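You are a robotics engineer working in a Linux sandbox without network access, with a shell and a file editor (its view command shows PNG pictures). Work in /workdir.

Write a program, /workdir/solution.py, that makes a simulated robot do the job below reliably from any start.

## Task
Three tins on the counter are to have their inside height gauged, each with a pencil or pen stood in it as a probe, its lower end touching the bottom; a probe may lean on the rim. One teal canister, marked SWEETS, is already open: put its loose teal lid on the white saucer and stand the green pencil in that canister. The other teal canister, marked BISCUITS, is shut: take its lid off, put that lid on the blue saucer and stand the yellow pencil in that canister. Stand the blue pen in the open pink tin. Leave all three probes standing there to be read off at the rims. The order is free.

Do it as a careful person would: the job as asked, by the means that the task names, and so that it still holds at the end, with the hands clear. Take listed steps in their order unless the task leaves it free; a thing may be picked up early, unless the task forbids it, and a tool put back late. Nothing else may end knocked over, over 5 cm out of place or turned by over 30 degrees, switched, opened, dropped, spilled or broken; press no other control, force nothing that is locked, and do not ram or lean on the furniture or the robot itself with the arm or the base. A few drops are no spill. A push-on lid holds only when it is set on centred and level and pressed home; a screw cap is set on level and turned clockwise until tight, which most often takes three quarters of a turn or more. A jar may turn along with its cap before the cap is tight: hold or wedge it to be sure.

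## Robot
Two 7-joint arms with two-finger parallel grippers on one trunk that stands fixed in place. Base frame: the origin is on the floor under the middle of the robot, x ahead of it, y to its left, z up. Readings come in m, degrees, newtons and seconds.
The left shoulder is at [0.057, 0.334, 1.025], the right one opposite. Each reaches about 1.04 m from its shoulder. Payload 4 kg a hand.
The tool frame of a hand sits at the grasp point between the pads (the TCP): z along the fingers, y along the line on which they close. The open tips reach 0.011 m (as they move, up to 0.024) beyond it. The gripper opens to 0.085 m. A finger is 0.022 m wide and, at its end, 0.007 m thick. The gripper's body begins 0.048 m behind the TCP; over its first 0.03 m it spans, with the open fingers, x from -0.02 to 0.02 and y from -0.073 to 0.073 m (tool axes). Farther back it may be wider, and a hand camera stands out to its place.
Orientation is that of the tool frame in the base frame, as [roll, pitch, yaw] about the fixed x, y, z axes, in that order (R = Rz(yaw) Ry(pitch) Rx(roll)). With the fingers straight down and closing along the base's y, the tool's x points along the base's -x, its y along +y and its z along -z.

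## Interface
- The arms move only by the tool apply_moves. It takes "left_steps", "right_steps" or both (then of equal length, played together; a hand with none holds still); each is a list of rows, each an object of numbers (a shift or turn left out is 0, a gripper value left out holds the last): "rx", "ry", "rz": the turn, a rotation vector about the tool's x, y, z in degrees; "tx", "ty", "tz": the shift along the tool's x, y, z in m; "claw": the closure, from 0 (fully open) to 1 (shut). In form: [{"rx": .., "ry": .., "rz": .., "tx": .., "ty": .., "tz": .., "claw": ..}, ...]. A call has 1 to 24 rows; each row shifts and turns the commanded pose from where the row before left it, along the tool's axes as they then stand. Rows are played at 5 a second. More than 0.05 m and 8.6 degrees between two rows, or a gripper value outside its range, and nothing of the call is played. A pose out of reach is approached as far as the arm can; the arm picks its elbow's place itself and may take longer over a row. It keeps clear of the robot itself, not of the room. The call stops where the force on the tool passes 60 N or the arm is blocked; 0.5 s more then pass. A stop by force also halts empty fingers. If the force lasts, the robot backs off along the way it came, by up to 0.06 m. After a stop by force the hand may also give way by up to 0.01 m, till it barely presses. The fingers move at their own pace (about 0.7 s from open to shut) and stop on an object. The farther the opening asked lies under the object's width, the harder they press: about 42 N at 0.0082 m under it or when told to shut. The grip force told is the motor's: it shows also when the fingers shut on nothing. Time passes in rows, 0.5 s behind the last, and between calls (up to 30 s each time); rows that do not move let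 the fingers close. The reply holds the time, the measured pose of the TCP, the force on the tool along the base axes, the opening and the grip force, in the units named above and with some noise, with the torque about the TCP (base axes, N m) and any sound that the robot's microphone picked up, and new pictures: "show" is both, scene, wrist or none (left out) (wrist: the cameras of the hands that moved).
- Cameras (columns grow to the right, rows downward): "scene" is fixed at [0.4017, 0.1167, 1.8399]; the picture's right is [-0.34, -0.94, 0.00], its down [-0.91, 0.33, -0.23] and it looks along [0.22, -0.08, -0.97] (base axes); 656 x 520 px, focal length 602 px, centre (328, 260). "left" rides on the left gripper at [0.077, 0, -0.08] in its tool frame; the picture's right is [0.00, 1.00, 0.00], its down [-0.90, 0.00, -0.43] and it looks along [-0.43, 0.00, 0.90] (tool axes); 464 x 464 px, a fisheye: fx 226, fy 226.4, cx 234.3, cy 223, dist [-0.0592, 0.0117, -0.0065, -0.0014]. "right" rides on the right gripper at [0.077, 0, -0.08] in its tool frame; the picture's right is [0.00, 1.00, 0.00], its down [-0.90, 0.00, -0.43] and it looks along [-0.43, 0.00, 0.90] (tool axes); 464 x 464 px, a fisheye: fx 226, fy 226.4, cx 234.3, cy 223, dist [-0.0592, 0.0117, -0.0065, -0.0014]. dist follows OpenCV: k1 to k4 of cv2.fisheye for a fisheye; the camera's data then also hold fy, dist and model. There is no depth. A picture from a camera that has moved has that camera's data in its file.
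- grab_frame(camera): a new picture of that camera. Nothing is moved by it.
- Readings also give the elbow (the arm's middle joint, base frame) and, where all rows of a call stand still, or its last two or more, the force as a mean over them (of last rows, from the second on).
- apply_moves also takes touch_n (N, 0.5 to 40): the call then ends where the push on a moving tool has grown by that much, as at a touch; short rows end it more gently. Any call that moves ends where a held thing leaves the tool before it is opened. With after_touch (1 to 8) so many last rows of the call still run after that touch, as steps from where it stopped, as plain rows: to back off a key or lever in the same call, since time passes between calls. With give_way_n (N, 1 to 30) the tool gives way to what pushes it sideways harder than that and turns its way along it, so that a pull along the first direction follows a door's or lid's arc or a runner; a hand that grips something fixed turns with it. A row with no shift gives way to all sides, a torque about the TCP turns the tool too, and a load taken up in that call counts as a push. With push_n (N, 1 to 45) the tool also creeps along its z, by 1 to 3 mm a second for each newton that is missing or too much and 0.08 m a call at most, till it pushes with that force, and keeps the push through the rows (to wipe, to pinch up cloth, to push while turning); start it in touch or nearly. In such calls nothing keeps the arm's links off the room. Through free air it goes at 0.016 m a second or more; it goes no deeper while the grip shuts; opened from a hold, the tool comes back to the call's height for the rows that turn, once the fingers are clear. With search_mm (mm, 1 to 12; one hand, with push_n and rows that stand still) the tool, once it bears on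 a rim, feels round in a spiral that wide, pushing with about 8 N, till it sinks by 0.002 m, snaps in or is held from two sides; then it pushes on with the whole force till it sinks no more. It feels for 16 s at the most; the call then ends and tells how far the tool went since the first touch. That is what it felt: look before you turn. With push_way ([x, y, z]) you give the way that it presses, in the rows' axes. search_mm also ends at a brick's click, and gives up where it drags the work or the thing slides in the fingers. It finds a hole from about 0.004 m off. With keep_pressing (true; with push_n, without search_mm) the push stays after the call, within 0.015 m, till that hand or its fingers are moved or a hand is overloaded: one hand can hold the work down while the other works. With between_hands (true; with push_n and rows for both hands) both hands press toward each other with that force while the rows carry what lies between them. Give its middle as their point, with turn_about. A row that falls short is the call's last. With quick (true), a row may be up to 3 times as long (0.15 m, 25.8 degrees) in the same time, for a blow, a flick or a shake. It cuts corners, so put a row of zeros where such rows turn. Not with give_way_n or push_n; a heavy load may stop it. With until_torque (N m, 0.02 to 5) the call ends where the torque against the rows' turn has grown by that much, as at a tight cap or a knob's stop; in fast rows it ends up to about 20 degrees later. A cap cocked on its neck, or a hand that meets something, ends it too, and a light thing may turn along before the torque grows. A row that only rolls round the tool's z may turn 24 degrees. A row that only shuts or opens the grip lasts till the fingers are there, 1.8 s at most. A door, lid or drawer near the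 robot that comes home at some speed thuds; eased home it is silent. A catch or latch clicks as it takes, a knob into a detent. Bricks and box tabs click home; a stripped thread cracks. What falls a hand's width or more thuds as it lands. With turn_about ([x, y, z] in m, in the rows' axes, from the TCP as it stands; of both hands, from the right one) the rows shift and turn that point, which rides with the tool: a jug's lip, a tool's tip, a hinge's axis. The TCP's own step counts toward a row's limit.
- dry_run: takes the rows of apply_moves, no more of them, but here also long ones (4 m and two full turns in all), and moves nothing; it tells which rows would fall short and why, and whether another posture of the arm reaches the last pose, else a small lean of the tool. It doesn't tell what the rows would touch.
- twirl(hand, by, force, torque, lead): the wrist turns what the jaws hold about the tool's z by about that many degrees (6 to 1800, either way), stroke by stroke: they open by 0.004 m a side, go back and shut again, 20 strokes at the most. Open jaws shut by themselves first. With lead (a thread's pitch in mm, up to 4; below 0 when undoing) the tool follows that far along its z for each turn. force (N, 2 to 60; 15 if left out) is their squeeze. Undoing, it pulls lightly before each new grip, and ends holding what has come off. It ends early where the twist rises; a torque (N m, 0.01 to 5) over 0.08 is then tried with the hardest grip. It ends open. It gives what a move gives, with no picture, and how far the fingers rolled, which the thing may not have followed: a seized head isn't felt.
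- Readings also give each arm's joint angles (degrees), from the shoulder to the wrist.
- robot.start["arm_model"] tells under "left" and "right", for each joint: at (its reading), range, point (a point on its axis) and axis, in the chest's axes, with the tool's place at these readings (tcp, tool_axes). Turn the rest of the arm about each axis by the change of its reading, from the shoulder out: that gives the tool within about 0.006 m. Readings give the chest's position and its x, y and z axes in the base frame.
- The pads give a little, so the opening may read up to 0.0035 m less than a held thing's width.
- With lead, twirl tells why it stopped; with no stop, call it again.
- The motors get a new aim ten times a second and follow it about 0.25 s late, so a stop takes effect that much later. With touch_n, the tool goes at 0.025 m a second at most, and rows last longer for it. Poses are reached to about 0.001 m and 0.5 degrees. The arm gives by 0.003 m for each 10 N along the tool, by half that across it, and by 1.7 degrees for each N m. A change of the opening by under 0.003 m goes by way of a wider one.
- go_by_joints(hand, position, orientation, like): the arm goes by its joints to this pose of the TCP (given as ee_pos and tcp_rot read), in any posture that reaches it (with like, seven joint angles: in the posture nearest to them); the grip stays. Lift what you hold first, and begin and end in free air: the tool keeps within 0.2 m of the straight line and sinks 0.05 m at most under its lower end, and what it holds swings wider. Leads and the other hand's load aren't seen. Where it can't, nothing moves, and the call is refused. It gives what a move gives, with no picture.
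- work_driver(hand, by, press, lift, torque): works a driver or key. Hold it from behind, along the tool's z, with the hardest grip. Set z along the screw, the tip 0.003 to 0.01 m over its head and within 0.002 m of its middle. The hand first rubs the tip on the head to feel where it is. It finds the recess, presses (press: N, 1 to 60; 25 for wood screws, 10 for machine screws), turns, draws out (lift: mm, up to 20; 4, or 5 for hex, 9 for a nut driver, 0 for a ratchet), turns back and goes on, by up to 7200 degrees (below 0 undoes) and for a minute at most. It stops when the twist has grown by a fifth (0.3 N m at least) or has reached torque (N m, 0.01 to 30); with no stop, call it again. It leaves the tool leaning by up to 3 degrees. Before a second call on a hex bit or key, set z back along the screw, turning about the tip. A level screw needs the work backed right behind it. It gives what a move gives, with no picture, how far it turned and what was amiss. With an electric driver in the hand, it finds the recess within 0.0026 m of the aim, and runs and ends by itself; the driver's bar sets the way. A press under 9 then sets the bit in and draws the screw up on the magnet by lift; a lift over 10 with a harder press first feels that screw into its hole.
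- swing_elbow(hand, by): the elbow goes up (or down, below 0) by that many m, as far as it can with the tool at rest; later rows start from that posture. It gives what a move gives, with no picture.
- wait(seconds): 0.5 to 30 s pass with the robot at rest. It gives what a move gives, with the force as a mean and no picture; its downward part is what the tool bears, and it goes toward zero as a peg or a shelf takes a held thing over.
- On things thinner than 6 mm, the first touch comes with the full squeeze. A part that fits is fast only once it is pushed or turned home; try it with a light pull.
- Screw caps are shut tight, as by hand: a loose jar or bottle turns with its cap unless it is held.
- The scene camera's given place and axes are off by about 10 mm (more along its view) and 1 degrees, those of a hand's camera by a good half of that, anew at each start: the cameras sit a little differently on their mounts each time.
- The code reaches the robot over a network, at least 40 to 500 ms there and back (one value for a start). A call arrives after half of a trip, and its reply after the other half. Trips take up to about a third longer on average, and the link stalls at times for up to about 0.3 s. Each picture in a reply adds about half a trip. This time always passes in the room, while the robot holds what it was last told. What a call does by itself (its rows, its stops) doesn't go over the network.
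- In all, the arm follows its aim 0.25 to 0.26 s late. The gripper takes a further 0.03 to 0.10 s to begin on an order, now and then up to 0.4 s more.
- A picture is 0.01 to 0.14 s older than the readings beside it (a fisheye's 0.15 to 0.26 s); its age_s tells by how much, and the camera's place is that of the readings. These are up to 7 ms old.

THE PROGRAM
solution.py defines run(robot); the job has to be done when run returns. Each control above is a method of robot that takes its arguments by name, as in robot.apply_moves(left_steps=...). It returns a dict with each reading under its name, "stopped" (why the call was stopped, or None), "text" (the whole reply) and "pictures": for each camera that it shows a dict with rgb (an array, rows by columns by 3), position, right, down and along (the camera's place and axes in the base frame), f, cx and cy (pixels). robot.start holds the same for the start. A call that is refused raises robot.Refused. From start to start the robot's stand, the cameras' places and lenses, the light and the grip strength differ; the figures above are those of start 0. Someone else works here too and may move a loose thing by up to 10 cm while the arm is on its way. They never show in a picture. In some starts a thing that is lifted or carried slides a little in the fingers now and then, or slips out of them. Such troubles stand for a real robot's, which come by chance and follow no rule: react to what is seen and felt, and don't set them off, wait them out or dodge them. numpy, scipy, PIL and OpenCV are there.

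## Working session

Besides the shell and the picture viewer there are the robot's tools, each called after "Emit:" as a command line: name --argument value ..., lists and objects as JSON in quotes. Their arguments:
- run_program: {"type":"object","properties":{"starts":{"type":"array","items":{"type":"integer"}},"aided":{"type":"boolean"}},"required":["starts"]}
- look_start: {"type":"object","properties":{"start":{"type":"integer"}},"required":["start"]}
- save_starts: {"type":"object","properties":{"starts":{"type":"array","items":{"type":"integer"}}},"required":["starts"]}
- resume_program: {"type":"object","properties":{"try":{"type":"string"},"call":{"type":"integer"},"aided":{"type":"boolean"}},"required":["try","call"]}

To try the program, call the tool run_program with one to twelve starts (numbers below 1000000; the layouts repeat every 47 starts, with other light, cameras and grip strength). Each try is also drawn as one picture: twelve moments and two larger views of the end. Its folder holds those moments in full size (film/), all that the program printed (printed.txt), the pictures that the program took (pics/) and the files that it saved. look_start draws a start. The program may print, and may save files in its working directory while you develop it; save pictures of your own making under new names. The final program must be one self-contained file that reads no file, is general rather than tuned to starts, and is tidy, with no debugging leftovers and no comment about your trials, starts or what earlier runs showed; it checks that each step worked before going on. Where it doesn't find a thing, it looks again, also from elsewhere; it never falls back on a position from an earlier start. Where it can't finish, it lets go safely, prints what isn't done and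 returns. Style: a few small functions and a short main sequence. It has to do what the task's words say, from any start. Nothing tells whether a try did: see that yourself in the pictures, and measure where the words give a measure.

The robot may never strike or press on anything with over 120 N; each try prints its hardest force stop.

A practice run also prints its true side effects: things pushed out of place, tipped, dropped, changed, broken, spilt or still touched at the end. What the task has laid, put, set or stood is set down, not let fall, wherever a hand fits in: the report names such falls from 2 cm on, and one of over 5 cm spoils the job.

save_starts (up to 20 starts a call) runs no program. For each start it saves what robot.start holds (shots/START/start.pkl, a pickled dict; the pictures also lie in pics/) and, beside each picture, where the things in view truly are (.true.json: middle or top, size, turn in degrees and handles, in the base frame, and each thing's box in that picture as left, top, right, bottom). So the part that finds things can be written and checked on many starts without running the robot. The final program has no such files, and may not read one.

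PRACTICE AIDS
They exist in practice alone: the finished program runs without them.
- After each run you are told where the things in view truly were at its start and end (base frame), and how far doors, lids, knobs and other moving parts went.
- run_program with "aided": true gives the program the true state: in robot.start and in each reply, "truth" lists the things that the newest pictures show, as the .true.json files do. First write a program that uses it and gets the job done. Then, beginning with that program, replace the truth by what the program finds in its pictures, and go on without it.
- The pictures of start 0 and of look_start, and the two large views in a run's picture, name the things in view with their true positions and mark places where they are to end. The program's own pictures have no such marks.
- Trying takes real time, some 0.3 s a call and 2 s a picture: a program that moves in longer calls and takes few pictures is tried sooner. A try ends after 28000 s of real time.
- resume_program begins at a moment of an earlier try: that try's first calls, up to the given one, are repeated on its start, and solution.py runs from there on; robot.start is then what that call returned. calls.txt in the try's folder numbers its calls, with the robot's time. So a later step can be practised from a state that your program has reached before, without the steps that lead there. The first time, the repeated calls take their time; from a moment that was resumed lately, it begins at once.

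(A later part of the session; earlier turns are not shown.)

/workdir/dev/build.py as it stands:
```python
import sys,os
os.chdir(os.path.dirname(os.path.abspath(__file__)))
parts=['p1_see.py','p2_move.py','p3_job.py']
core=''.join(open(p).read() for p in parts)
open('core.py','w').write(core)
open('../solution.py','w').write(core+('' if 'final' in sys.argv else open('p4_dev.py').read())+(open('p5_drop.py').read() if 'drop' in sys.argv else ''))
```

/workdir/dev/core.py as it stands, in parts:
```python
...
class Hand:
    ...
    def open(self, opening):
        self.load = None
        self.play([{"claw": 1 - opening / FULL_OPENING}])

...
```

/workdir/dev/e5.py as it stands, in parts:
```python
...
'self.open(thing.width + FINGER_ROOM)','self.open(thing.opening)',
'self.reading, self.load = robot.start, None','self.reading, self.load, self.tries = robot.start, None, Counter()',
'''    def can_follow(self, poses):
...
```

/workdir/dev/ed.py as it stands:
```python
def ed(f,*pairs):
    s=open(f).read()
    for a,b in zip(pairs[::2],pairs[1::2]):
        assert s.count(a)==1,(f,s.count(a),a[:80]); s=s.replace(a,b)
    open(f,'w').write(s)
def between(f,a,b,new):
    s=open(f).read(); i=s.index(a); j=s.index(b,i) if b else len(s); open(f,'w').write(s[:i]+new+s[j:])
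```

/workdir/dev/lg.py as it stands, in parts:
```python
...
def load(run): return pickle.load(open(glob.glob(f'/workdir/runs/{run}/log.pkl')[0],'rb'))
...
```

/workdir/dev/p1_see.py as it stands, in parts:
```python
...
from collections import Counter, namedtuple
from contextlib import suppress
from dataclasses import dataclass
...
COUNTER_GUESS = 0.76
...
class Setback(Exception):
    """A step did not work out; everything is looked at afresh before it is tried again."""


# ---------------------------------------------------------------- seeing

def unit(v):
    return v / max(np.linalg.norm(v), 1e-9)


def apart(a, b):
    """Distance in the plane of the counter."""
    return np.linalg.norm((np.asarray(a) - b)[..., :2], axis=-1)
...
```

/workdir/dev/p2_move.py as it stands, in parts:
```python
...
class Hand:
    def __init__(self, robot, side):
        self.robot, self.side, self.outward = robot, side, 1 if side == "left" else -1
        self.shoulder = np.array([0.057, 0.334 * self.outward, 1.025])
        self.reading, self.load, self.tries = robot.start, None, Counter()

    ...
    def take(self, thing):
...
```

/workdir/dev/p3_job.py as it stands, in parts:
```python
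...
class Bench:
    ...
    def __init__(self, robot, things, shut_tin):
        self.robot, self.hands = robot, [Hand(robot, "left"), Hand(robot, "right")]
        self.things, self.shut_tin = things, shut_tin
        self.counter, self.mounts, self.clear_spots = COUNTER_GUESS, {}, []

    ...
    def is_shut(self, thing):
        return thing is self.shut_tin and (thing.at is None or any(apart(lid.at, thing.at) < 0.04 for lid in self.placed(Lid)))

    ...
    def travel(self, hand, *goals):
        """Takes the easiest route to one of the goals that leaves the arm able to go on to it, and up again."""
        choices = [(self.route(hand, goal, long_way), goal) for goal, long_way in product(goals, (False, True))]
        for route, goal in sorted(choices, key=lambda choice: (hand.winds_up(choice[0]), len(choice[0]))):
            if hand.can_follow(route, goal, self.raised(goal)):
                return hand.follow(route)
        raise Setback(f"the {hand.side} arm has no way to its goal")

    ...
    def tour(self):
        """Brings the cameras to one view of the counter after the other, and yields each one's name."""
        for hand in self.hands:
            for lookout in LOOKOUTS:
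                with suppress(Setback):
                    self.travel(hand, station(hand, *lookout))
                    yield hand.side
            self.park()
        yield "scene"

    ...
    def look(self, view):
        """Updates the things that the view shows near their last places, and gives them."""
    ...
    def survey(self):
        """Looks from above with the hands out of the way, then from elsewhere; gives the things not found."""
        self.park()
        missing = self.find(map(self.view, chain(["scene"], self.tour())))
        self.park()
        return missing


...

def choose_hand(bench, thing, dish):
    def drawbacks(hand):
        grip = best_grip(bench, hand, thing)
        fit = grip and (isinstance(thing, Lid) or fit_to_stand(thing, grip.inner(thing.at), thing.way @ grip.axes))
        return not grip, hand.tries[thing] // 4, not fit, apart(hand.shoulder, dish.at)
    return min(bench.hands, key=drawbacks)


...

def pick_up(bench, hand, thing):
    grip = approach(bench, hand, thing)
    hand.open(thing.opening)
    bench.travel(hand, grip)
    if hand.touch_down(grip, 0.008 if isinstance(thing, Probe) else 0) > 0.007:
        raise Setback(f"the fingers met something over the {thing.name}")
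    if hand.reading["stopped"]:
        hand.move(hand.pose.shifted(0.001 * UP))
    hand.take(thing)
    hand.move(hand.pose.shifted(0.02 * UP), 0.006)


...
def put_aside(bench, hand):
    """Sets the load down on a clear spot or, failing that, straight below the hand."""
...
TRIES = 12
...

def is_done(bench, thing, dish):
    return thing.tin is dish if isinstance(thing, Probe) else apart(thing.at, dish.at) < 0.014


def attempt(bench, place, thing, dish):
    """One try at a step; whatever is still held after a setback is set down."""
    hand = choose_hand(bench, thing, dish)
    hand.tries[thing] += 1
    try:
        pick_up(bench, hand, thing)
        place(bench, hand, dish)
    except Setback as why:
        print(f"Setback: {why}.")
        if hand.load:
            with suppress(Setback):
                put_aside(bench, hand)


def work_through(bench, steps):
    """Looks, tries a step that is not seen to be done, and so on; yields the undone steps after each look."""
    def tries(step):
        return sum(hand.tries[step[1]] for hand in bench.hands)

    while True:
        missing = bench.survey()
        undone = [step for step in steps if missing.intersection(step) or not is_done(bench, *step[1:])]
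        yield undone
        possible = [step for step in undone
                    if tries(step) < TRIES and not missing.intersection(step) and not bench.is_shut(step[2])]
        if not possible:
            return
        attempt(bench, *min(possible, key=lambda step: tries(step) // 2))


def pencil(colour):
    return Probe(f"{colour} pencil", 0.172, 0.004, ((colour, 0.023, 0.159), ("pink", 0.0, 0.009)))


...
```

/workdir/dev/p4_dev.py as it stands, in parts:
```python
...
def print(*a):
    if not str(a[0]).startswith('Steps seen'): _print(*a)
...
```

Emit:
run_program --starts '[46,47,48,49,50,51,52,53]' --aided true

```text
start 46: the program ran to its end; ended at 499 s after 279 calls; force stops 0; side effects: none; picture: runs/019_start46/film.png
truly, at the start (base frame, m): canister middle [0.74, 0.19, 0.835], turned -90.0 degrees; pencil middle [0.57, 0.11, 0.764], turned 0.0 degrees; pencil middle [0.57, -0.08, 0.764], turned 0.0 degrees; jar top [0.71, -0.13, 0.764], turned -90.0 degrees; pen middle [0.56, 0.02, 0.765], turned 0.0 degrees; tea top [0.75, 0.03, 0.764], turned -90.0 degrees; lid middle [0.57, -0.23, 0.782], turned -90.0 degrees; saucer top [0.66, -0.36, 0.766], turned -90.0 degrees; lid middle [0.74, 0.19, 0.918], turned -90.0 degrees; saucer top [0.65, 0.38, 0.766], turned -90.0 degrees
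truly, at the end (base frame, m): canister middle [0.739, 0.191, 0.835], turned -90.0 degrees; pencil middle [0.762, 0.187, 0.847], turned 163.0 degrees; jar top [0.739, 0.191, 0.764], turned -90.0 degrees; pencil middle [0.732, -0.122, 0.847], turned -163.0 degrees; jar top [0.71, -0.13, 0.764], turned -90.0 degrees; pen middle [0.766, 0.016, 0.831], turned 134.0 degrees; tea top [0.75, 0.03, 0.764], turned -90.0 degrees; lid middle [0.663, -0.36, 0.794], turned -105.0 degrees; saucer top [0.66, -0.36, 0.766], turned -90.0 degrees; lid middle [0.651, 0.38, 0.794], turned -74.0 degrees; saucer top [0.65, 0.38, 0.766], turned -90.0 degrees; open mango pouch middle [0.61, 0.755, 0.768]; saucer middle [0.65, 0.38, 0.77], turned -90.0 degrees; saucer middle [0.66, -0.36, 0.77], turned -90.0 degrees
truly, parts that move: sealer timer dial turns from 0 (shut) to 180 (open) degrees: 0 at the start, 0 to 0 on the way, 0 at the end; sealer arm turns from -24 (shut) to 0 (open) degrees: -24 at the start, -24 to -24 on the way, -24 at the end; kitchen scale tare button slides from 0 (shut) to 2 (open) mm: -0 at the start, -0 to -0 on the way, -0 at the end; left stock cupboard door turns from 0 (shut) to 108 (open) degrees: 0 at the start, 0 to 0 on the way, 0 at the end
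[62] SWEETS lid; [103] BISCUITS lid; [144] blue pen; [189] green pencil; [234] yellow pencil; end [279] t=499 cpu=67

start 47: the program ran to its end; ended at 714 s after 406 calls; force stops 0; side effects: none; picture: runs/019_start47/film.png
truly, at the start (base frame, m): canister middle [0.79, 0.19, 0.835], turned -90.0 degrees; pencil middle [0.62, 0.11, 0.764], turned 0.0 degrees; pencil middle [0.62, -0.08, 0.764], turned 0.0 degrees; jar top [0.76, -0.13, 0.764], turned -90.0 degrees; pen middle [0.61, 0.02, 0.765], turned 0.0 degrees; tea top [0.8, 0.03, 0.764], turned -90.0 degrees; lid middle [0.62, -0.23, 0.782], turned -90.0 degrees; saucer top [0.71, -0.36, 0.766], turned -90.0 degrees; lid middle [0.79, 0.19, 0.918], turned -90.0 degrees; saucer top [0.7, 0.38, 0.766], turned -90.0 degrees; canister middle [0.76, -0.13, 0.835], turned -90.0 degrees
truly, at the end (base frame, m): canister middle [0.79, 0.19, 0.835], turned -90.0 degrees; pencil middle [0.812, 0.185, 0.847], turned 169.0 degrees; jar top [0.79, 0.19, 0.764], turned -90.0 degrees; pencil middle [0.778, -0.144, 0.847], turned 143.0 degrees; jar top [0.76, -0.13, 0.764], turned -90.0 degrees; pen middle [0.817, 0.014, 0.832], turned 132.0 degrees; tea top [0.8, 0.03, 0.764], turned -90.0 degrees; lid middle [0.711, -0.363, 0.794], turned -102.0 degrees; saucer top [0.71, -0.36, 0.766], turned -90.0 degrees; lid middle [0.701, 0.378, 0.794], turned -75.0 degrees; saucer top [0.7, 0.38, 0.766], turned -90.0 degrees; open mango pouch middle [0.66, 0.755, 0.768]
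truly, parts that move: sealer timer dial turns from 0 (shut) to 180 (open) degrees: 0 at the start, 0 to 0 on the way, 0 at the end; sealer arm turns from -24 (shut) to 0 (open) degrees: -24 at the start, -24 to -24 on the way, -24 at the end; kitchen scale tare button slides from 0 (shut) to 2 (open) mm: -0 at the start, -0 to -0 on the way, -0 at the end; left stock cupboard door turns from 0 (shut) to 108 (open) degrees: 0 at the start, 0 to 0 on the way, 0 at the end
[54] SWEETS lid; [88] BISCUITS lid; [122] blue pen; [160] green pencil; Setback: the green pencil slipped out of the fingers.
[188] green pencil; Setback: the green pencil has to be laid straight and taken by its end.
[213] yellow pencil; [251] green pencil; Setback: the green pencil slipped out of the fingers.
[282] green pencil; Setback: the green pencil has to be laid straight and taken by its end.
[306] green pencil; Setback: the green pencil has to be laid straight and taken by its end.
[331] green pencil; Setback: the green pencil has to be laid straight and taken by its end.
[368] green pencil; end [406] t=713 cpu=74

start 48: the program ran to its end; ended at 464 s after 270 calls; force stops 0; side effects: none; picture: runs/019_start48/film.png
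truly, at the start (base frame, m): canister middle [0.74, 0.24, 0.835], turned -90.0 degrees; pencil middle [0.57, 0.16, 0.764], turned 0.0 degrees; jar top [0.74, 0.24, 0.764], turned -90.0 degrees; pencil middle [0.57, -0.03, 0.764], turned 0.0 degrees; jar top [0.71, -0.08, 0.764], turned -90.0 degrees; pen middle [0.56, 0.07, 0.765], turned 0.0 degrees; tea top [0.75, 0.08, 0.764], turned -90.0 degrees; lid middle [0.57, -0.18, 0.782], turned -90.0 degrees; saucer top [0.66, -0.31, 0.766], turned -90.0 degrees; lid middle [0.74, 0.24, 0.918], turned -90.0 degrees; saucer top [0.65, 0.43, 0.766], turned -90.0 degrees; canister middle [0.71, -0.08, 0.835], turned -90.0 degrees
truly, at the end (base frame, m): canister middle [0.739, 0.242, 0.835], turned -90.0 degrees; pencil middle [0.763, 0.242, 0.848], turned 173.0 degrees; pencil middle [0.734, -0.073, 0.848], turned -160.0 degrees; jar top [0.71, -0.08, 0.764], turned -90.0 degrees; pen middle [0.768, 0.07, 0.832], turned 162.0 degrees; tea top [0.75, 0.08, 0.764], turned -90.0 degrees; lid middle [0.664, -0.313, 0.794], turned -106.0 degrees; saucer top [0.66, -0.31, 0.766], turned -90.0 degrees; lid middle [0.651, 0.433, 0.794], turned -73.0 degrees; saucer top [0.65, 0.43, 0.766], turned -90.0 degrees; saucer middle [0.65, 0.43, 0.77], turned -90.0 degrees; open mango pouch middle [0.61, 0.805, 0.768]
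truly, parts that move: sealer timer dial turns from 0 (shut) to 180 (open) degrees: 0 at the start, 0 to 0 on the way, 0 at the end; sealer arm turns from -24 (shut) to 0 (open) degrees: -24 at the start, -24 to -24 on the way, -24 at the end; kitchen scale tare button slides from 0 (shut) to 2 (open) mm: -0 at the start, -0 to -0 on the way, -0 at the end; left stock cupboard door turns from 0 (shut) to 108 (open) degrees: 0 at the start, 0 to 0 on the way, 0 at the end
[61] SWEETS lid; [102] BISCUITS lid; [143] blue pen; [187] green pencil; [232] yellow pencil; end [270] t=464 cpu=62

start 49: the program ran to its end; ended at 511 s after 292 calls; force stops 0; side effects: none; picture: runs/019_start49/film.png
truly, at the start (base frame, m): canister middle [0.69, 0.19, 0.835], turned -90.0 degrees; pencil middle [0.52, 0.11, 0.764], turned 0.0 degrees; pencil middle [0.52, -0.08, 0.764], turned 0.0 degrees; jar top [0.66, -0.13, 0.764], turned -90.0 degrees; pen middle [0.51, 0.02, 0.765], turned 0.0 degrees; tea top [0.7, 0.03, 0.764], turned -90.0 degrees; lid middle [0.52, -0.23, 0.782], turned -90.0 degrees; saucer top [0.61, -0.36, 0.766], turned -90.0 degrees; lid middle [0.69, 0.19, 0.918], turned -90.0 degrees; saucer top [0.6, 0.38, 0.766], turned -90.0 degrees; saucer middle [0.6, 0.38, 0.77], turned -90.0 degrees; sealer timer dial middle [0.781, 0.27, 0.788], turned to 0.0 degrees (shut 0.0, open 180.0); canister middle [0.66, -0.13, 0.835], turned -90.0 degrees
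truly, at the end (base frame, m): canister middle [0.691, 0.192, 0.835], turned -90.0 degrees; pencil middle [0.715, 0.187, 0.848], turned 163.0 degrees; pencil middle [0.681, -0.124, 0.847], turned -176.0 degrees; jar top [0.66, -0.13, 0.764], turned -90.0 degrees; pen middle [0.716, 0.014, 0.832], turned 140.0 degrees; tea top [0.7, 0.03, 0.764], turned -90.0 degrees; lid middle [0.613, -0.361, 0.794], turned -108.0 degrees; saucer top [0.61, -0.36, 0.766], turned -90.0 degrees; lid middle [0.601, 0.379, 0.794], turned -73.0 degrees; saucer top [0.6, 0.38, 0.766], turned -90.0 degrees; open mango pouch middle [0.56, 0.755, 0.768]; saucer middle [0.6, 0.38, 0.77], turned -90.0 degrees; kitchen scale tare button middle [0.745, 0.666, 0.779], slid to -0.0 (shut 0.0, open 0.002); saucer middle [0.61, -0.36, 0.77], turned -90.0 degrees; sealed nutmeg pouch middle [0.775, -0.585, 0.767]
truly, parts that move: sealer timer dial turns from 0 (shut) to 180 (open) degrees: 0 at the start, 0 to 0 on the way, 0 at the end; kitchen scale tare button slides from 0 (shut) to 2 (open) mm: -0 at the start, -0 to -0 on the way, -0 at the end; sealer arm turns from -24 (shut) to 0 (open) degrees: -24 at the start, -24 to -24 on the way, -24 at the end; left stock cupboard door turns from 0 (shut) to 108 (open) degrees: 0 at the start, 0 to 0 on the way, 0 at the end
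[61] SWEETS lid; [102] BISCUITS lid; [143] blue pen; [187] green pencil; Setback: the green pencil slipped out of the fingers.
[218] green pencil; [255] yellow pencil; end [292] t=511 cpu=62

start 50: the program ran to its end; ended at 447 s after 257 calls; force stops 0; side effects: none; picture: runs/019_start50/film.png
truly, at the start (base frame, m): canister middle [0.74, 0.14, 0.835], turned -90.0 degrees; pencil middle [0.57, 0.06, 0.764], turned 0.0 degrees; pencil middle [0.57, -0.13, 0.764], turned 0.0 degrees; jar top [0.71, -0.18, 0.764], turned -90.0 degrees; pen middle [0.56, -0.03, 0.765], turned 0.0 degrees; tea top [0.75, -0.02, 0.764], turned -90.0 degrees; lid middle [0.57, -0.28, 0.782], turned -90.0 degrees; saucer top [0.66, -0.41, 0.766], turned -90.0 degrees; lid middle [0.74, 0.14, 0.918], turned -90.0 degrees; saucer top [0.65, 0.33, 0.766], turned -90.0 degrees; canister middle [0.71, -0.18, 0.835], turned -90.0 degrees; tea tin middle [0.75, -0.02, 0.816], turned -90.0 degrees
truly, at the end (base frame, m): canister middle [0.74, 0.14, 0.835], turned -90.0 degrees; pencil middle [0.763, 0.135, 0.847], turned 167.0 degrees; jar top [0.74, 0.14, 0.764], turned -90.0 degrees; pencil middle [0.733, -0.175, 0.847], turned -167.0 degrees; jar top [0.71, -0.18, 0.764], turned -90.0 degrees; pen middle [0.765, -0.005, 0.831], turned -130.0 degrees; tea top [0.75, -0.02, 0.764], turned -90.0 degrees; lid middle [0.663, -0.413, 0.794], turned -104.0 degrees; saucer top [0.66, -0.41, 0.766], turned -90.0 degrees; lid middle [0.651, 0.332, 0.794], turned -75.0 degrees; saucer top [0.65, 0.33, 0.766], turned -90.0 degrees; open mango pouch middle [0.61, 0.705, 0.768]; saucer middle [0.66, -0.41, 0.77], turned -90.0 degrees
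truly, parts that move: sealer timer dial turns from 0 (shut) to 180 (open) degrees: 0 at the start, 0 to 0 on the way, 0 at the end; sealer arm turns from -24 (shut) to 0 (open) degrees: -24 at the start, -24 to -24 on the way, -24 at the end; kitchen scale tare button slides from 0 (shut) to 2 (open) mm: -0 at the start, -0 to -0 on the way, -0 at the end; left stock cupboard door turns from 0 (shut) to 108 (open) degrees: 0 at the start, 0 to 0 on the way, 0 at the end
[54] SWEETS lid; [88] BISCUITS lid; [122] blue pen; [160] green pencil; [207] yellow pencil; end [257] t=447 cpu=51

start 51: the program ran to its end; ended at 419 s after 236 calls; force stops 0; side effects: none; picture: runs/019_start51/film.png
truly, at the start (base frame, m): canister middle [0.74, 0.19, 0.835], turned -90.0 degrees; pencil middle [0.57, 0.11, 0.764], turned 0.0 degrees; pencil middle [0.57, -0.08, 0.764], turned 0.0 degrees; jar top [0.71, -0.13, 0.764], turned -90.0 degrees; pen middle [0.56, 0.02, 0.765], turned 0.0 degrees; tea top [0.75, 0.03, 0.764], turned -90.0 degrees; lid middle [0.57, -0.23, 0.782], turned -90.0 degrees; saucer top [0.66, -0.36, 0.766], turned -90.0 degrees; lid middle [0.74, 0.19, 0.918], turned -90.0 degrees; saucer top [0.65, 0.38, 0.766], turned -90.0 degrees; saucer middle [0.65, 0.38, 0.77], turned -90.0 degrees; tea tin middle [0.75, 0.03, 0.816], turned -90.0 degrees; sealer timer dial middle [0.831, 0.27, 0.788], turned to 0.0 degrees (shut 0.0, open 180.0)
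truly, at the end (base frame, m): canister middle [0.739, 0.19, 0.835], turned -90.0 degrees; pencil middle [0.761, 0.185, 0.847], turned 167.0 degrees; jar top [0.739, 0.19, 0.764], turned -90.0 degrees; pencil middle [0.732, -0.125, 0.847], turned -168.0 degrees; jar top [0.71, -0.13, 0.764], turned -90.0 degrees; pen middle [0.767, 0.02, 0.832], turned 158.0 degrees; tea top [0.75, 0.03, 0.764], turned -90.0 degrees; lid middle [0.661, -0.36, 0.794], turned -105.0 degrees; saucer top [0.66, -0.36, 0.766], turned -90.0 degrees; lid middle [0.65, 0.378, 0.794], turned -74.0 degrees; saucer top [0.65, 0.38, 0.766], turned -90.0 degrees; saucer middle [0.65, 0.38, 0.77], turned -90.0 degrees; saucer middle [0.66, -0.36, 0.77], turned -90.0 degrees
truly, parts that move: sealer timer dial turns from 0 (shut) to 180 (open) degrees: 0 at the start, 0 to 0 on the way, 0 at the end; sealer arm turns from -24 (shut) to 0 (open) degrees: -24 at the start, -24 to -24 on the way, -24 at the end; kitchen scale tare button slides from 0 (shut) to 2 (open) mm: -0 at the start, -0 to -0 on the way, -0 at the end; left stock cupboard door turns from 0 (shut) to 108 (open) degrees: 0 at the start, 0 to 0 on the way, 0 at the end
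[54] SWEETS lid; [88] BISCUITS lid; [122] blue pen; [160] green pencil; [198] yellow pencil; end [236] t=419 cpu=43

start 52: the program ran to its end; ended at 395 s after 236 calls; force stops 0; side effects: none; picture: runs/019_start52/film.png
truly, at the start (base frame, m): canister middle [0.79, 0.19, 0.835], turned -90.0 degrees; pencil middle [0.62, 0.11, 0.764], turned 0.0 degrees; pencil middle [0.62, -0.08, 0.764], turned 0.0 degrees; jar top [0.76, -0.13, 0.764], turned -90.0 degrees; pen middle [0.61, 0.02, 0.765], turned 0.0 degrees; tea top [0.8, 0.03, 0.764], turned -90.0 degrees; lid middle [0.62, -0.23, 0.782], turned -90.0 degrees; saucer top [0.71, -0.36, 0.766], turned -90.0 degrees; lid middle [0.79, 0.19, 0.918], turned -90.0 degrees; saucer top [0.7, 0.38, 0.766], turned -90.0 degrees; canister middle [0.76, -0.13, 0.835], turned -90.0 degrees
truly, at the end (base frame, m): canister middle [0.789, 0.191, 0.835], turned -90.0 degrees; pencil middle [0.812, 0.185, 0.847], turned 166.0 degrees; jar top [0.789, 0.191, 0.764], turned -90.0 degrees; pencil middle [0.782, -0.124, 0.847], turned -171.0 degrees; jar top [0.76, -0.13, 0.764], turned -90.0 degrees; pen middle [0.816, 0.014, 0.832], turned 139.0 degrees; tea top [0.8, 0.03, 0.764], turned -90.0 degrees; lid middle [0.712, -0.362, 0.794], turned -103.0 degrees; saucer top [0.71, -0.36, 0.766], turned -90.0 degrees; lid middle [0.7, 0.38, 0.794], turned -75.0 degrees; saucer top [0.7, 0.38, 0.766], turned -90.0 degrees
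truly, parts that move: sealer timer dial turns from 0 (shut) to 180 (open) degrees: 0 at the start, 0 to 0 on the way, 0 at the end; sealer arm turns from -24 (shut) to 0 (open) degrees: -24 at the start, -24 to -24 on the way, -24 at the end; kitchen scale tare button slides from 0 (shut) to 2 (open) mm: -0 at the start, -0 to -0 on the way, -0 at the end; left stock cupboard door turns from 0 (shut) to 108 (open) degrees: 0 at the start, 0 to 0 on the way, 0 at the end
  [53] scene: blue saucer jumped [ -4. -34.]
  [53] scene: blue saucer jumped [ 3. 33.]
[54] SWEETS lid; [88] BISCUITS lid; [122] blue pen; [160] green pencil; [198] yellow pencil; end [236] t=394 cpu=43

start 53: the program ran to its end; ended at 401 s after 235 calls; force stops 0; side effects: none; picture: runs/019_start53/film.png
truly, at the start (base frame, m): canister middle [0.74, 0.24, 0.835], turned -90.0 degrees; pencil middle [0.57, 0.16, 0.764], turned 0.0 degrees; pencil middle [0.57, -0.03, 0.764], turned 0.0 degrees; jar top [0.71, -0.08, 0.764], turned -90.0 degrees; pen middle [0.56, 0.07, 0.765], turned 0.0 degrees; tea top [0.75, 0.08, 0.764], turned -90.0 degrees; lid middle [0.57, -0.18, 0.782], turned -90.0 degrees; saucer top [0.66, -0.31, 0.766], turned -90.0 degrees; lid middle [0.74, 0.24, 0.918], turned -90.0 degrees; saucer top [0.65, 0.43, 0.766], turned -90.0 degrees; canister middle [0.71, -0.08, 0.835], turned -90.0 degrees; saucer middle [0.66, -0.31, 0.77], turned -90.0 degrees; tea tin middle [0.75, 0.08, 0.816], turned -90.0 degrees
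truly, at the end (base frame, m): canister middle [0.741, 0.241, 0.835], turned -89.0 degrees; pencil middle [0.764, 0.242, 0.847], turned 173.0 degrees; jar top [0.741, 0.241, 0.764], turned -89.0 degrees; pencil middle [0.733, -0.073, 0.848], turned -160.0 degrees; jar top [0.71, -0.08, 0.764], turned -90.0 degrees; pen middle [0.768, 0.071, 0.832], turned 155.0 degrees; tea top [0.75, 0.08, 0.764], turned -90.0 degrees; lid middle [0.662, -0.312, 0.794], turned -105.0 degrees; saucer top [0.66, -0.31, 0.766], turned -90.0 degrees; lid middle [0.649, 0.433, 0.794], turned -73.0 degrees; saucer top [0.65, 0.43, 0.766], turned -90.0 degrees; saucer middle [0.65, 0.43, 0.77], turned -90.0 degrees; open mango pouch middle [0.61, 0.805, 0.768]
truly, parts that move: sealer timer dial turns from 0 (shut) to 180 (open) degrees: 0 at the start, 0 to 0 on the way, 0 at the end; sealer arm turns from -24 (shut) to 0 (open) degrees: -24 at the start, -24 to -24 on the way, -24 at the end; kitchen scale tare button slides from 0 (shut) to 2 (open) mm: -0 at the start, -0 to -0 on the way, -0 at the end; left stock cupboard door turns from 0 (shut) to 108 (open) degrees: 0 at the start, 0 to 0 on the way, 0 at the end
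[54] SWEETS lid; [88] BISCUITS lid; [122] blue pen; [159] green pencil; [197] yellow pencil; end [235] t=401 cpu=46
```

```bash
cd /workdir/dev; cp core.py core_v5.py; python3 - <<'EOF'
import json
for t in json.load(open('../shots/35/pics/000_scene.true.json')) if False else []: print(t)
import glob
f=glob.glob('../shots/35/**/*scene*.true.json',recursive=True)[0]; d=json.load(open(f)); d=d if isinstance(d,list) else list(d.values())[0]
print([(t['name'],t.get('centre')) for t in d if t['name']=='lid'])
EOF
python3 lg.py 019_start47 281 375 t | grep -v "seen\|go_by" | sed -e "s/('lid[^)]*)//g" -e "s/('pen',[^)]*)//" | cut -c1-190
```

```text
282 l [1] t 494.7 [0.48 0.6  1.1 ] [-173   -7  -15] w 0.0856 F [0.2, 0.7, 0.1] J [-40  19 -10  75   3  77  45]  
284 r [24] t 500.4 [0.676 0.    0.988] [-180   15 -132] w 0.0852 F [0.4, 0.3, 0.9] J [  30   47   11   47  -15   72 -153]  
285 r [3] t 501.6 [ 0.677 -0.002  0.857] [-180   15 -132] w 0.0852 F [-0.8, -1.2, 0.5] J [  30   53   10   61  -17   54 -148]  
286 grab_frame {'camera': 'right'} [('pencil', [0.812, 0.185, 0.847], 169.0, 74), ('pencil', [0.674, -0.005, 0.764], -132.0, 54), , , ]
287 r [1] t 504.4 [ 0.676 -0.002  0.856] [ 180   15 -132] w 0.0227 F [0.1, -0.9, 0.6] J [  30   53   10   61  -17   54 -148]  
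289 r [5] t 506.2 [ 0.678 -0.002  0.811] [ 180   15 -132] w 0.0227 F [-0.6, 0.1, 1.1] J [  29   56    9   63  -18   49 -147]  
290 r [1] t 507.0 [ 0.678 -0.002  0.812] [-180   15 -132] w 0.0227 F [0.1, -0.8, -0.2] J [  30   56    9   63  -18   49 -147]  
291 r [5, 3] t 508.7 [ 0.677 -0.002  0.795] [ 180   15 -132] w 0.0227 F [0.0, 0.8, 0.2] J [  29   57    9   63  -18   47 -146]  
292 r [16, 2.5] t 511.6 [ 0.677 -0.001  0.786] [ 180   15 -132] w 0.0227 F [-0.8, -0.1, 1.3] J [  30   58    9   64  -18   46 -146] stopped in row 11 (right hand): the force on the t 
   ('touch', 292, np.float64(-0.000929229327039649), None, None)
293 r [1] t 512.4 [ 0.677 -0.001  0.787] [ 180   15 -132] w 0.0227 F [0.0, 0.3, -0.6] J [  30   58    9   64  -18   46 -146]  
294 r [1] t 513.6 [ 0.677 -0.001  0.787] [ 180   15 -132] w 0.0075 F [0.1, 0.1, 0.6] J [  30   58    9   64  -18   46 -146]  
295 r [4] t 515.1 [ 0.677 -0.002  0.807] [ 180   15 -132] w 0.0075 F [0.7, -0.8, 0.0] J [  30   56   10   63  -18   49 -147]  
297 r [19] t 519.6 [ 0.624 -0.231  0.81 ] [180  15   0] w 0.0075 F [-0.1, -0.1, 0.2] J [  2  61 -17  54  12  81 -16]  
298 r [1] t 520.5 [ 0.625 -0.231  0.811] [-180   15    0] w 0.0075 F [-0.6, 0.3, 0.1] J [  2  61 -17  54  12  81 -16]  
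299 r [4, 3] t 521.9 [ 0.624 -0.231  0.794] [-180   15    0] w 0.0075 F [0.9, -0.1, -0.5] J [  2  62 -17  54  12  80 -16]  
300 r [20, 2.5] t 525.0 [ 0.624 -0.232  0.787] [180  15   0] w 0.0075 F [-1.3, 0.1, 0.8] J [  2  63 -16  54  12  79 -16] stopped in row 12 (right hand): the force on the t 
   ('touch', 300, np.float64(-0.000198973870350172), 'green pencil', (array([0.011, 0.   , 0.02 ]), array([ 0.966,  0.   , -0.257])))
301 r [1] t 526.0 [ 0.624 -0.232  0.787] [180  15   0] w 0.0232 F [-0.3, -0.5, 0.4] J [  2  63 -16  54  12  79 -16]  
303 r [23] t 531.4 [ 0.482 -0.602  1.101] [173  -7  16] w 0.0232 F [-0.5, -0.1, -0.5] J [-46  20 -19  74   7  77  43]  
305 r [1] t 534.2 [ 0.48 -0.6   1.1 ] [173  -7  16] w 0.0853 F [0.0, -0.8, -0.6] J [-41  19 -11  75   3  77  45]  
306 grab_frame {'camera': 'scene'} [('pencil', [0.812, 0.185, 0.847], 169.0, 74), ('pencil', [0.629, -0.232, 0.764], 0.0, 54), , , ]
308 l [24] t 541.0 [ 0.567 -0.035  0.997] [-177  -25   -4] w 0.0856 F [-0.1, -0.1, -0.4] J [ 36  34 -15  74  32  59 -58]  
309 l [10] t 543.8 [ 0.595 -0.228  0.858] [180 -30   0] w 0.0856 F [-0.9, -0.4, -1.4] J [ 53  63  -9  45  39  60 -72]  
310 grab_frame {'camera': 'left'} [('pencil', [0.812, 0.185, 0.847], 169.0, 74), ('pencil', [0.629, -0.232, 0.764], 0.0, 54), , , ]
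311 l [1] t 546.6 [ 0.595 -0.228  0.858] [180 -30   0] w 0.0229 F [-0.4, -0.9, -0.2] J [ 53  63  -9  45  39  60 -72]  
313 l [5] t 548.6 [ 0.592 -0.227  0.809] [-180  -30    0] w 0.0229 F [0.0, -1.1, -0.1] J [ 53  66  -8  47  39  56 -75]  
314 l [1] t 549.4 [ 0.592 -0.227  0.81 ] [-180  -30    0] w 0.0229 F [-0.2, 0.0, -1.1] J [ 53  66  -8  47  39  56 -75]  
315 l [4, 3] t 550.8 [ 0.592 -0.228  0.796] [-180  -30    0] w 0.0229 F [0.2, 0.9, -0.5] J [ 53  67  -8  46  39  55 -75]  
316 l [17, 2.5] t 554.1 [ 0.592 -0.228  0.786] [-180  -30    0] w 0.0229 F [0.4, 0.3, 1.2] J [ 53  68  -7  48  40  53 -76] stopped in row 13 (left hand): the force on the to 
   ('touch', 316, np.float64(-0.0009846096908010527), None, None)
317 l [1] t 554.9 [ 0.592 -0.228  0.787] [-180  -30    0] w 0.0229 F [-0.4, -0.6, 1.1] J [ 53  68  -7  48  40  53 -76]  
318 l [1] t 556.1 [ 0.592 -0.228  0.787] [-180  -30    0] w 0.0071 F [-0.7, -0.8, 0.5] J [ 53  67  -7  48  40  53 -76]  
319 l [4] t 557.6 [ 0.592 -0.227  0.807] [-180  -30    0] w 0.0071 F [0.7, 0.0, 0.2] J [ 53  66  -7  47  39  55 -75]  
321 l [3] t 559.0 [ 0.592 -0.231  0.81 ] [-180  -30    0] w 0.0071 F [0.7, 0.3, -0.6] J [ 54  66  -7  46  38  56 -74]  
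322 l [1] t 559.8 [ 0.592 -0.232  0.811] [-180  -30    0] w 0.0071 F [-0.6, -0.2, -0.9] J [ 54  66  -7  46  38  56 -74]  
323 l [4, 3] t 561.4 [ 0.592 -0.23   0.796] [-180  -30    0] w 0.0071 F [0.5, 0.3, 0.3] J [ 54  67  -7  47  39  54 -75]  
324 l [21, 2.5] t 564.5 [ 0.591 -0.231  0.787] [180 -30   0] w 0.0071 F [0.0, 1.1, 1.1] J [ 54  68  -6  46  39  54 -75] stopped in row 12 (left hand): the force on the to 
   ('touch', 324, np.float64(-2.5646151868841116e-14), 'green pencil', (array([ 0.021, -0.   ,  0.038]), array([ 0.865, -0.   ,  0.502])))
325 l [1] t 565.5 [ 0.591 -0.231  0.787] [180 -30   0] w 0.0227 F [-1.5, -1.4, 0.6] J [ 54  68  -6  47  39  54 -75]  
327 l [24] t 571.1 [0.523 0.297 0.997] [-174  -16  -10] w 0.0227 F [0.4, 0.4, -1.2] J [ -6  14 -16 103  13  48  -7]  
328 l [12] t 574.1 [0.479 0.6   1.099] [-173   -7  -15] w 0.0227 F [0.4, -1.0, 0.5] J [-40  19 -10  75   3  76  45]  
330 l [1] t 576.5 [0.48 0.6  1.1 ] [-173   -7  -15] w 0.0852 F [-0.5, -0.8, -0.4] J [-40  19 -10  75   3  76  45]  
331 grab_frame {'camera': 'scene'} [('pencil', [0.812, 0.185, 0.847], 169.0, 74), ('pencil', [0.629, -0.232, 0.764], -2.0, 72), , , ]
333 l [24] t 583.8 [ 0.564 -0.039  0.996] [-177  -25   -6] w 0.0852 F [-0.4, 0.6, 0.0] J [ 36  34 -14  75  31  58 -56]  
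334 l [10] t 586.6 [ 0.592 -0.232  0.861] [180 -30  -2] w 0.0852 F [0.7, -0.9, -1.1] J [ 53  63  -8  45  37  59 -70]  
335 grab_frame {'camera': 'left'} [('pencil', [0.812, 0.185, 0.847], 169.0, 74), ('pencil', [0.629, -0.232, 0.764], -2.0, 72), , , ]
337 l [24] t 593.6 [ 0.554 -0.223  0.854] [-180   22  178] w 0.0852 F [0.0, 0.8, -1.0] J [ 44  65 -36  46  55  70 106]  
338 l [1] t 594.4 [ 0.553 -0.226  0.858] [180  22 178] w 0.0852 F [0.1, 0.3, 0.0] J [ 45  65 -36  44  55  71 106]  
339 grab_frame {'camera': 'left'} [('pencil', [0.812, 0.185, 0.847], 169.0, 74), ('pencil', [0.629, -0.232, 0.764], -2.0, 72), , , ]
341 l [24] t 601.3 [ 0.593 -0.233  0.858] [180 -30  -2] w 0.0852 F [-0.3, -0.1, -0.4] J [ 53  63  -8  45  38  59 -70]  
342 l [1] t 602.2 [ 0.593 -0.232  0.858] [180 -30  -2] w 0.0852 F [0.0, 0.3, 0.5] J [ 53  63  -8  45  38  59 -70]  
343 grab_frame {'camera': 'left'} [('pencil', [0.812, 0.185, 0.847], 169.0, 74), ('pencil', [0.629, -0.232, 0.764], -2.0, 72), , , ]
344 l [1] t 605.0 [ 0.593 -0.232  0.858] [-180  -30   -2] w 0.0228 F [-0.6, -0.4, 0.4] J [ 53  63  -9  44  37  60 -69]  
346 l [5] t 606.7 [ 0.593 -0.231  0.809] [180 -30  -2] w 0.0228 F [0.3, -1.3, 0.3] J [ 53  66  -7  47  38  54 -73]  
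347 l [1] t 607.6 [ 0.592 -0.232  0.809] [-180  -30   -2] w 0.0228 F [0.3, -0.6, 0.4] J [ 54  66  -7  46  38  55 -73]  
348 l [4, 3] t 609.0 [ 0.594 -0.231  0.796] [180 -30  -2] w 0.0228 F [-0.6, 0.5, -0.5] J [ 53  67  -7  47  38  53 -73]  
349 l [17, 2.5] t 612.5 [ 0.593 -0.23   0.786] [-180  -30   -1] w 0.0228 F [0.2, 0.6, 0.5] J [ 54  68  -6  48  38  52 -74] stopped in row 15 (left hand): the force on the to 
   ('touch', 349, np.float64(-0.0010846096908000424), None, None)
350 l [1] t 613.4 [ 0.592 -0.23   0.787] [-180  -30   -2] w 0.0228 F [-0.7, -0.5, 0.7] J [ 54  67  -6  48  38  52 -74]  
351 l [1] t 614.4 [ 0.593 -0.23   0.788] [-180  -30   -2] w 0.0065 F [0.7, 0.7, 0.4] J [ 54  67  -6  48  38  52 -74]  
352 l [4] t 615.8 [ 0.593 -0.23   0.807] [-180  -30   -1] w 0.0065 F [0.1, -0.7, -0.3] J [ 54  66  -6  48  38  54 -73]  
354 l [15] t 618.2 [ 0.593 -0.156  0.954] [-180  -30   -1] w 0.0001 F [1.6, 0.1, -0.3] J [ 49  48  -8  58  34  59 -66] stopped in row 9 (left hand): the held thing left  
355 l [1] t 619.3 [ 0.592 -0.158  0.952] [180 -30  -1] w 0.0229 F [-0.3, 0.5, -0.1] J [ 48  48  -8  58  34  59 -66]  
357 l [24] t 625.0 [0.489 0.511 1.082] [-173  -10  -14] w 0.0229 F [-0.5, -0.3, -0.3] J [-28  13  -6  87   1  68  36]  
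358 l [4] t 626.4 [0.481 0.6   1.1  ] [-173   -7  -15] w 0.0229 F [-0.6, -1.0, 0.2] J [-35  19  -3  75   0  77  47]  
360 l [1] t 629.0 [0.48 0.6  1.1 ] [-173   -7  -15] w 0.0852 F [-0.3, 0.0, -0.4] J [-40  19  -9  75   3  77  45]  
361 grab_frame {'camera': 'scene'} [('pencil', [0.812, 0.185, 0.847], 169.0, 74), ('pencil', [0.606, -0.192, 0.764], -5.0, 54), , , ]
363 l [19] t 636.1 [0.638 0.12  1.047] [-176  -20  -26] w 0.0852 F [0.7, 0.7, 0.3] J [ 10  30 -20  72  15  61  -5]  
364 grab_frame {'camera': 'left'} [('pencil', [0.812, 0.185, 0.847], 169.0, 74), ('pencil', [0.606, -0.192, 0.764], -5.0, 54), , , ]
366 l [19] t 642.9 [0.481 0.599 1.1  ] [-173   -7  -15] w 0.0852 F [-0.1, 0.4, -0.3] J [-40  19 -11  75   3  77  45]  
368 l [1] t 644.8 [0.48 0.6  1.1 ] [-173   -7  -15] w 0.0852 F [-0.3, 0.7, 0.3] J [-40  19 -11  75   4  76  45]  
370 l [24] t 650.5 [ 0.523 -0.047  1.001] [-174   12 -154] w 0.0852 F [-0.4, 0.5, -0.1] J [ 23  40 -41  68  37  74  91]  
371 l [8] t 652.7 [ 0.533 -0.186  0.859] [180  15 175] w 0.0852 F [0.0, -0.4, 0.0] J [ 38  61 -40  53  50  71 110]  
372 grab_frame {'camera': 'left'} [('pencil', [0.812, 0.185, 0.847], 169.0, 74), ('pencil', [0.606, -0.192, 0.764], -5.0, 54), , , ]
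373 l [1] t 655.8 [ 0.533 -0.186  0.859] [180  15 175] w 0.0229 F [0.5, 0.1, -0.4] J [ 38  61 -40  52  50  71 111]  
375 l [5] t 657.6 [ 0.536 -0.184  0.809] [180  15 175] w 0.0229 F [0.4, -0.1, 0.0] J [ 38  64 -39  55  52  65 109]  Traceback (most recent call last):
  File "<stdin>", line 5, in <module>
TypeError: 'float' object is not iterable
```

```bash
cd /workdir/dev; cat > e7.py <<'EOF'
from ed import *
ed('p1_see.py',
'from contextlib import suppress','from contextlib import contextmanager, suppress',
'''before it is tried again."""

''','''before it is tried again."""


@contextmanager
def setbacks_reported():
    try:
        yield
    except Setback as why:
        print(f"Setback: {why}.")

''')
ed('p2_move.py','self.reading, self.load, self.tries = robot.start, None, Counter()','self.reading, self.load = robot.start, None')
ed('p3_job.py',
'self.counter, self.mounts, self.clear_spots = COUNTER_GUESS, {}, []','self.counter, self.mounts, self.clear_spots, self.misses = COUNTER_GUESS, {}, [], Counter()',
'hand.tries[thing] // 4','bench.misses[hand, thing] // 2',
'''def choose_hand(bench, thing, dish):
''','''def choose_hand(bench, thing, dish):
    """The hand with the more useful grip, else the one nearer to the dish; they swap where one keeps missing."""
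''',
'''def pick_up(bench, hand, thing):
''','''def pick_up(bench, hand, thing):
    bench.misses[hand, thing] += 1
''',
'''    hand.take(thing)
''','''    hand.take(thing)
    bench.misses.clear()
''',
'''            with suppress(Setback):
                bench.travel(hand, goal)
                hand.touch_down''','''            with setbacks_reported():
                bench.travel(hand, goal)
                hand.touch_down''')
between('p3_job.py','def attempt','def pencil','''def attempt(bench, place, thing, dish):
    """One try at a step; whatever is still held after a setback is set down."""
    hand = choose_hand(bench, thing, dish)
    with setbacks_reported():
        pick_up(bench, hand, thing)
        place(bench, hand, dish)
    if hand.load:
        with setbacks_reported():
            put_aside(bench, hand)


def work_through(bench, steps):
    """Looks, tries a step that is not seen to be done, and so on; yields the undone steps after each look."""
    tries = Counter()
    while True:
        missing = bench.survey()
        undone = [step for step in steps if missing.intersection(step) or not is_done(*step[1:])]
        yield undone
        possible = [step for step in undone
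                    if tries[step] < TRIES and not missing.intersection(step) and not bench.is_shut(step[2])]
        if not possible:
            return
        step = min(possible, key=lambda step: tries[step] // 2)
        tries[step] += 1
        attempt(bench, *step)


''')
ed('p3_job.py','def is_done(bench, thing, dish):','def is_done(thing, dish):')
EOF
python3 e7.py; python3 build.py final; awk 'length>120{print FILENAME": "FNR": "length": "$0}' p1_see.py p2_move.py p3_job.py; python3 -m pyflakes ../solution.py 2>&1 | head; wc ../solution.py; python3 -c "
import json,glob
f=glob.glob('../shots/35/**/*scene*.true.json',recursive=True)[0]; d=json.load(open(f)); print(str(d)[:900])"
```

```text
p1_see.py: 262: 121:     rough = [f for k, f in enumerate(found) if f[0] > 0.2 and all(np.linalg.norm(f[1] - g[1]) > 0.04 for g in found[:k])]
p2_move.py: 70: 121:         *a.inner(b.at), *Rotation.from_matrix(a.axes.T @ b.axes).as_rotvec(degrees=True)]))) for a, b in pairwise(poses)]
p3_job.py: 26: 121:         return [thing for thing in self.things if isinstance(thing, kind) and thing.at is not None and thing not in held]
p3_job.py: 29: 127:         return thing is self.shut_tin and (thing.at is None or any(apart(lid.at, thing.at) < 0.04 for lid in self.placed(Lid)))
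p3_job.py: 43: 121:         lifts = maximum_filter1d([needed_lift(pose, balls, obstacles, 0.012, self.counter + height) for pose in path], 3)
p3_job.py: 277: 124:         bench.travel(watcher, Pose(place, pointing(heading, 15 + np.degrees(np.arctan2(0.29, height + 0.1 - dish.height)))))
p3_job.py: 283: 134:         found = sight_probe(view, load.thing, pose.outer(load.at), (0.03, 0.05), -pose.axes[:, 0], pose.axes[:, 2], range(-15, 60, 3))
p3_job.py: 395: 122:     steps = [(put_lid, Lid("SWEETS lid", KNOB_ON_COUNTER), white), (put_lid, Lid("BISCUITS lid", KNOB_ON_CANISTER), blue),
python3.13: No module named pyflakes
  935  5249 43716 ../solution.py
{'time_s': 0.0, 'things': [{'name': 'canister', 'centre': [0.74, 0.24, 0.835], 'size': [0.096, 0.096, 0.15], 'yaw': -90.0, 'tilt': 0, 'foot_top_z': [0.76, 0.91], 'box': [382, 168, 430, 211]}, {'name': 'pencil', 'centre': [0.57, 0.16, 0.764], 'size': [0.172, 0.008, 0.008], 'yaw': 0.0, 'tilt': 0, 'foot_top_z': [0.76, 0.768], 'box': [299, 229, 375, 242]}, {'name': 'jar', 'top': [0.74, 0.24, 0.764], 'size': [0.068, 0.068], 'yaw': -90.0}, {'name': 'pencil', 'centre': [0.57, -0.03, 0.764], 'size': [0.172, 0.008, 0.008], 'yaw': 0.0, 'tilt': 0, 'foot_top_z': [0.76, 0.768], 'box': [311, 310, 390, 324]}, {'name': 'jar', 'top': [0.71, -0.08, 0.764], 'size': [0.068, 0.068], 'yaw': -90.0}, {'name': 'pen', 'centre': [0.56, 0.07, 0.765], 'size': [0.142, 0.012, 0.01], 'yaw': 0.0, 'tilt': 0, 'foot_top_z': [0.76, 0.77], 'box': [307, 268, 370, 280]}, {'name': 'tea', 'top': [0.75, 0.08, 0.764], 'size': [0.0
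```

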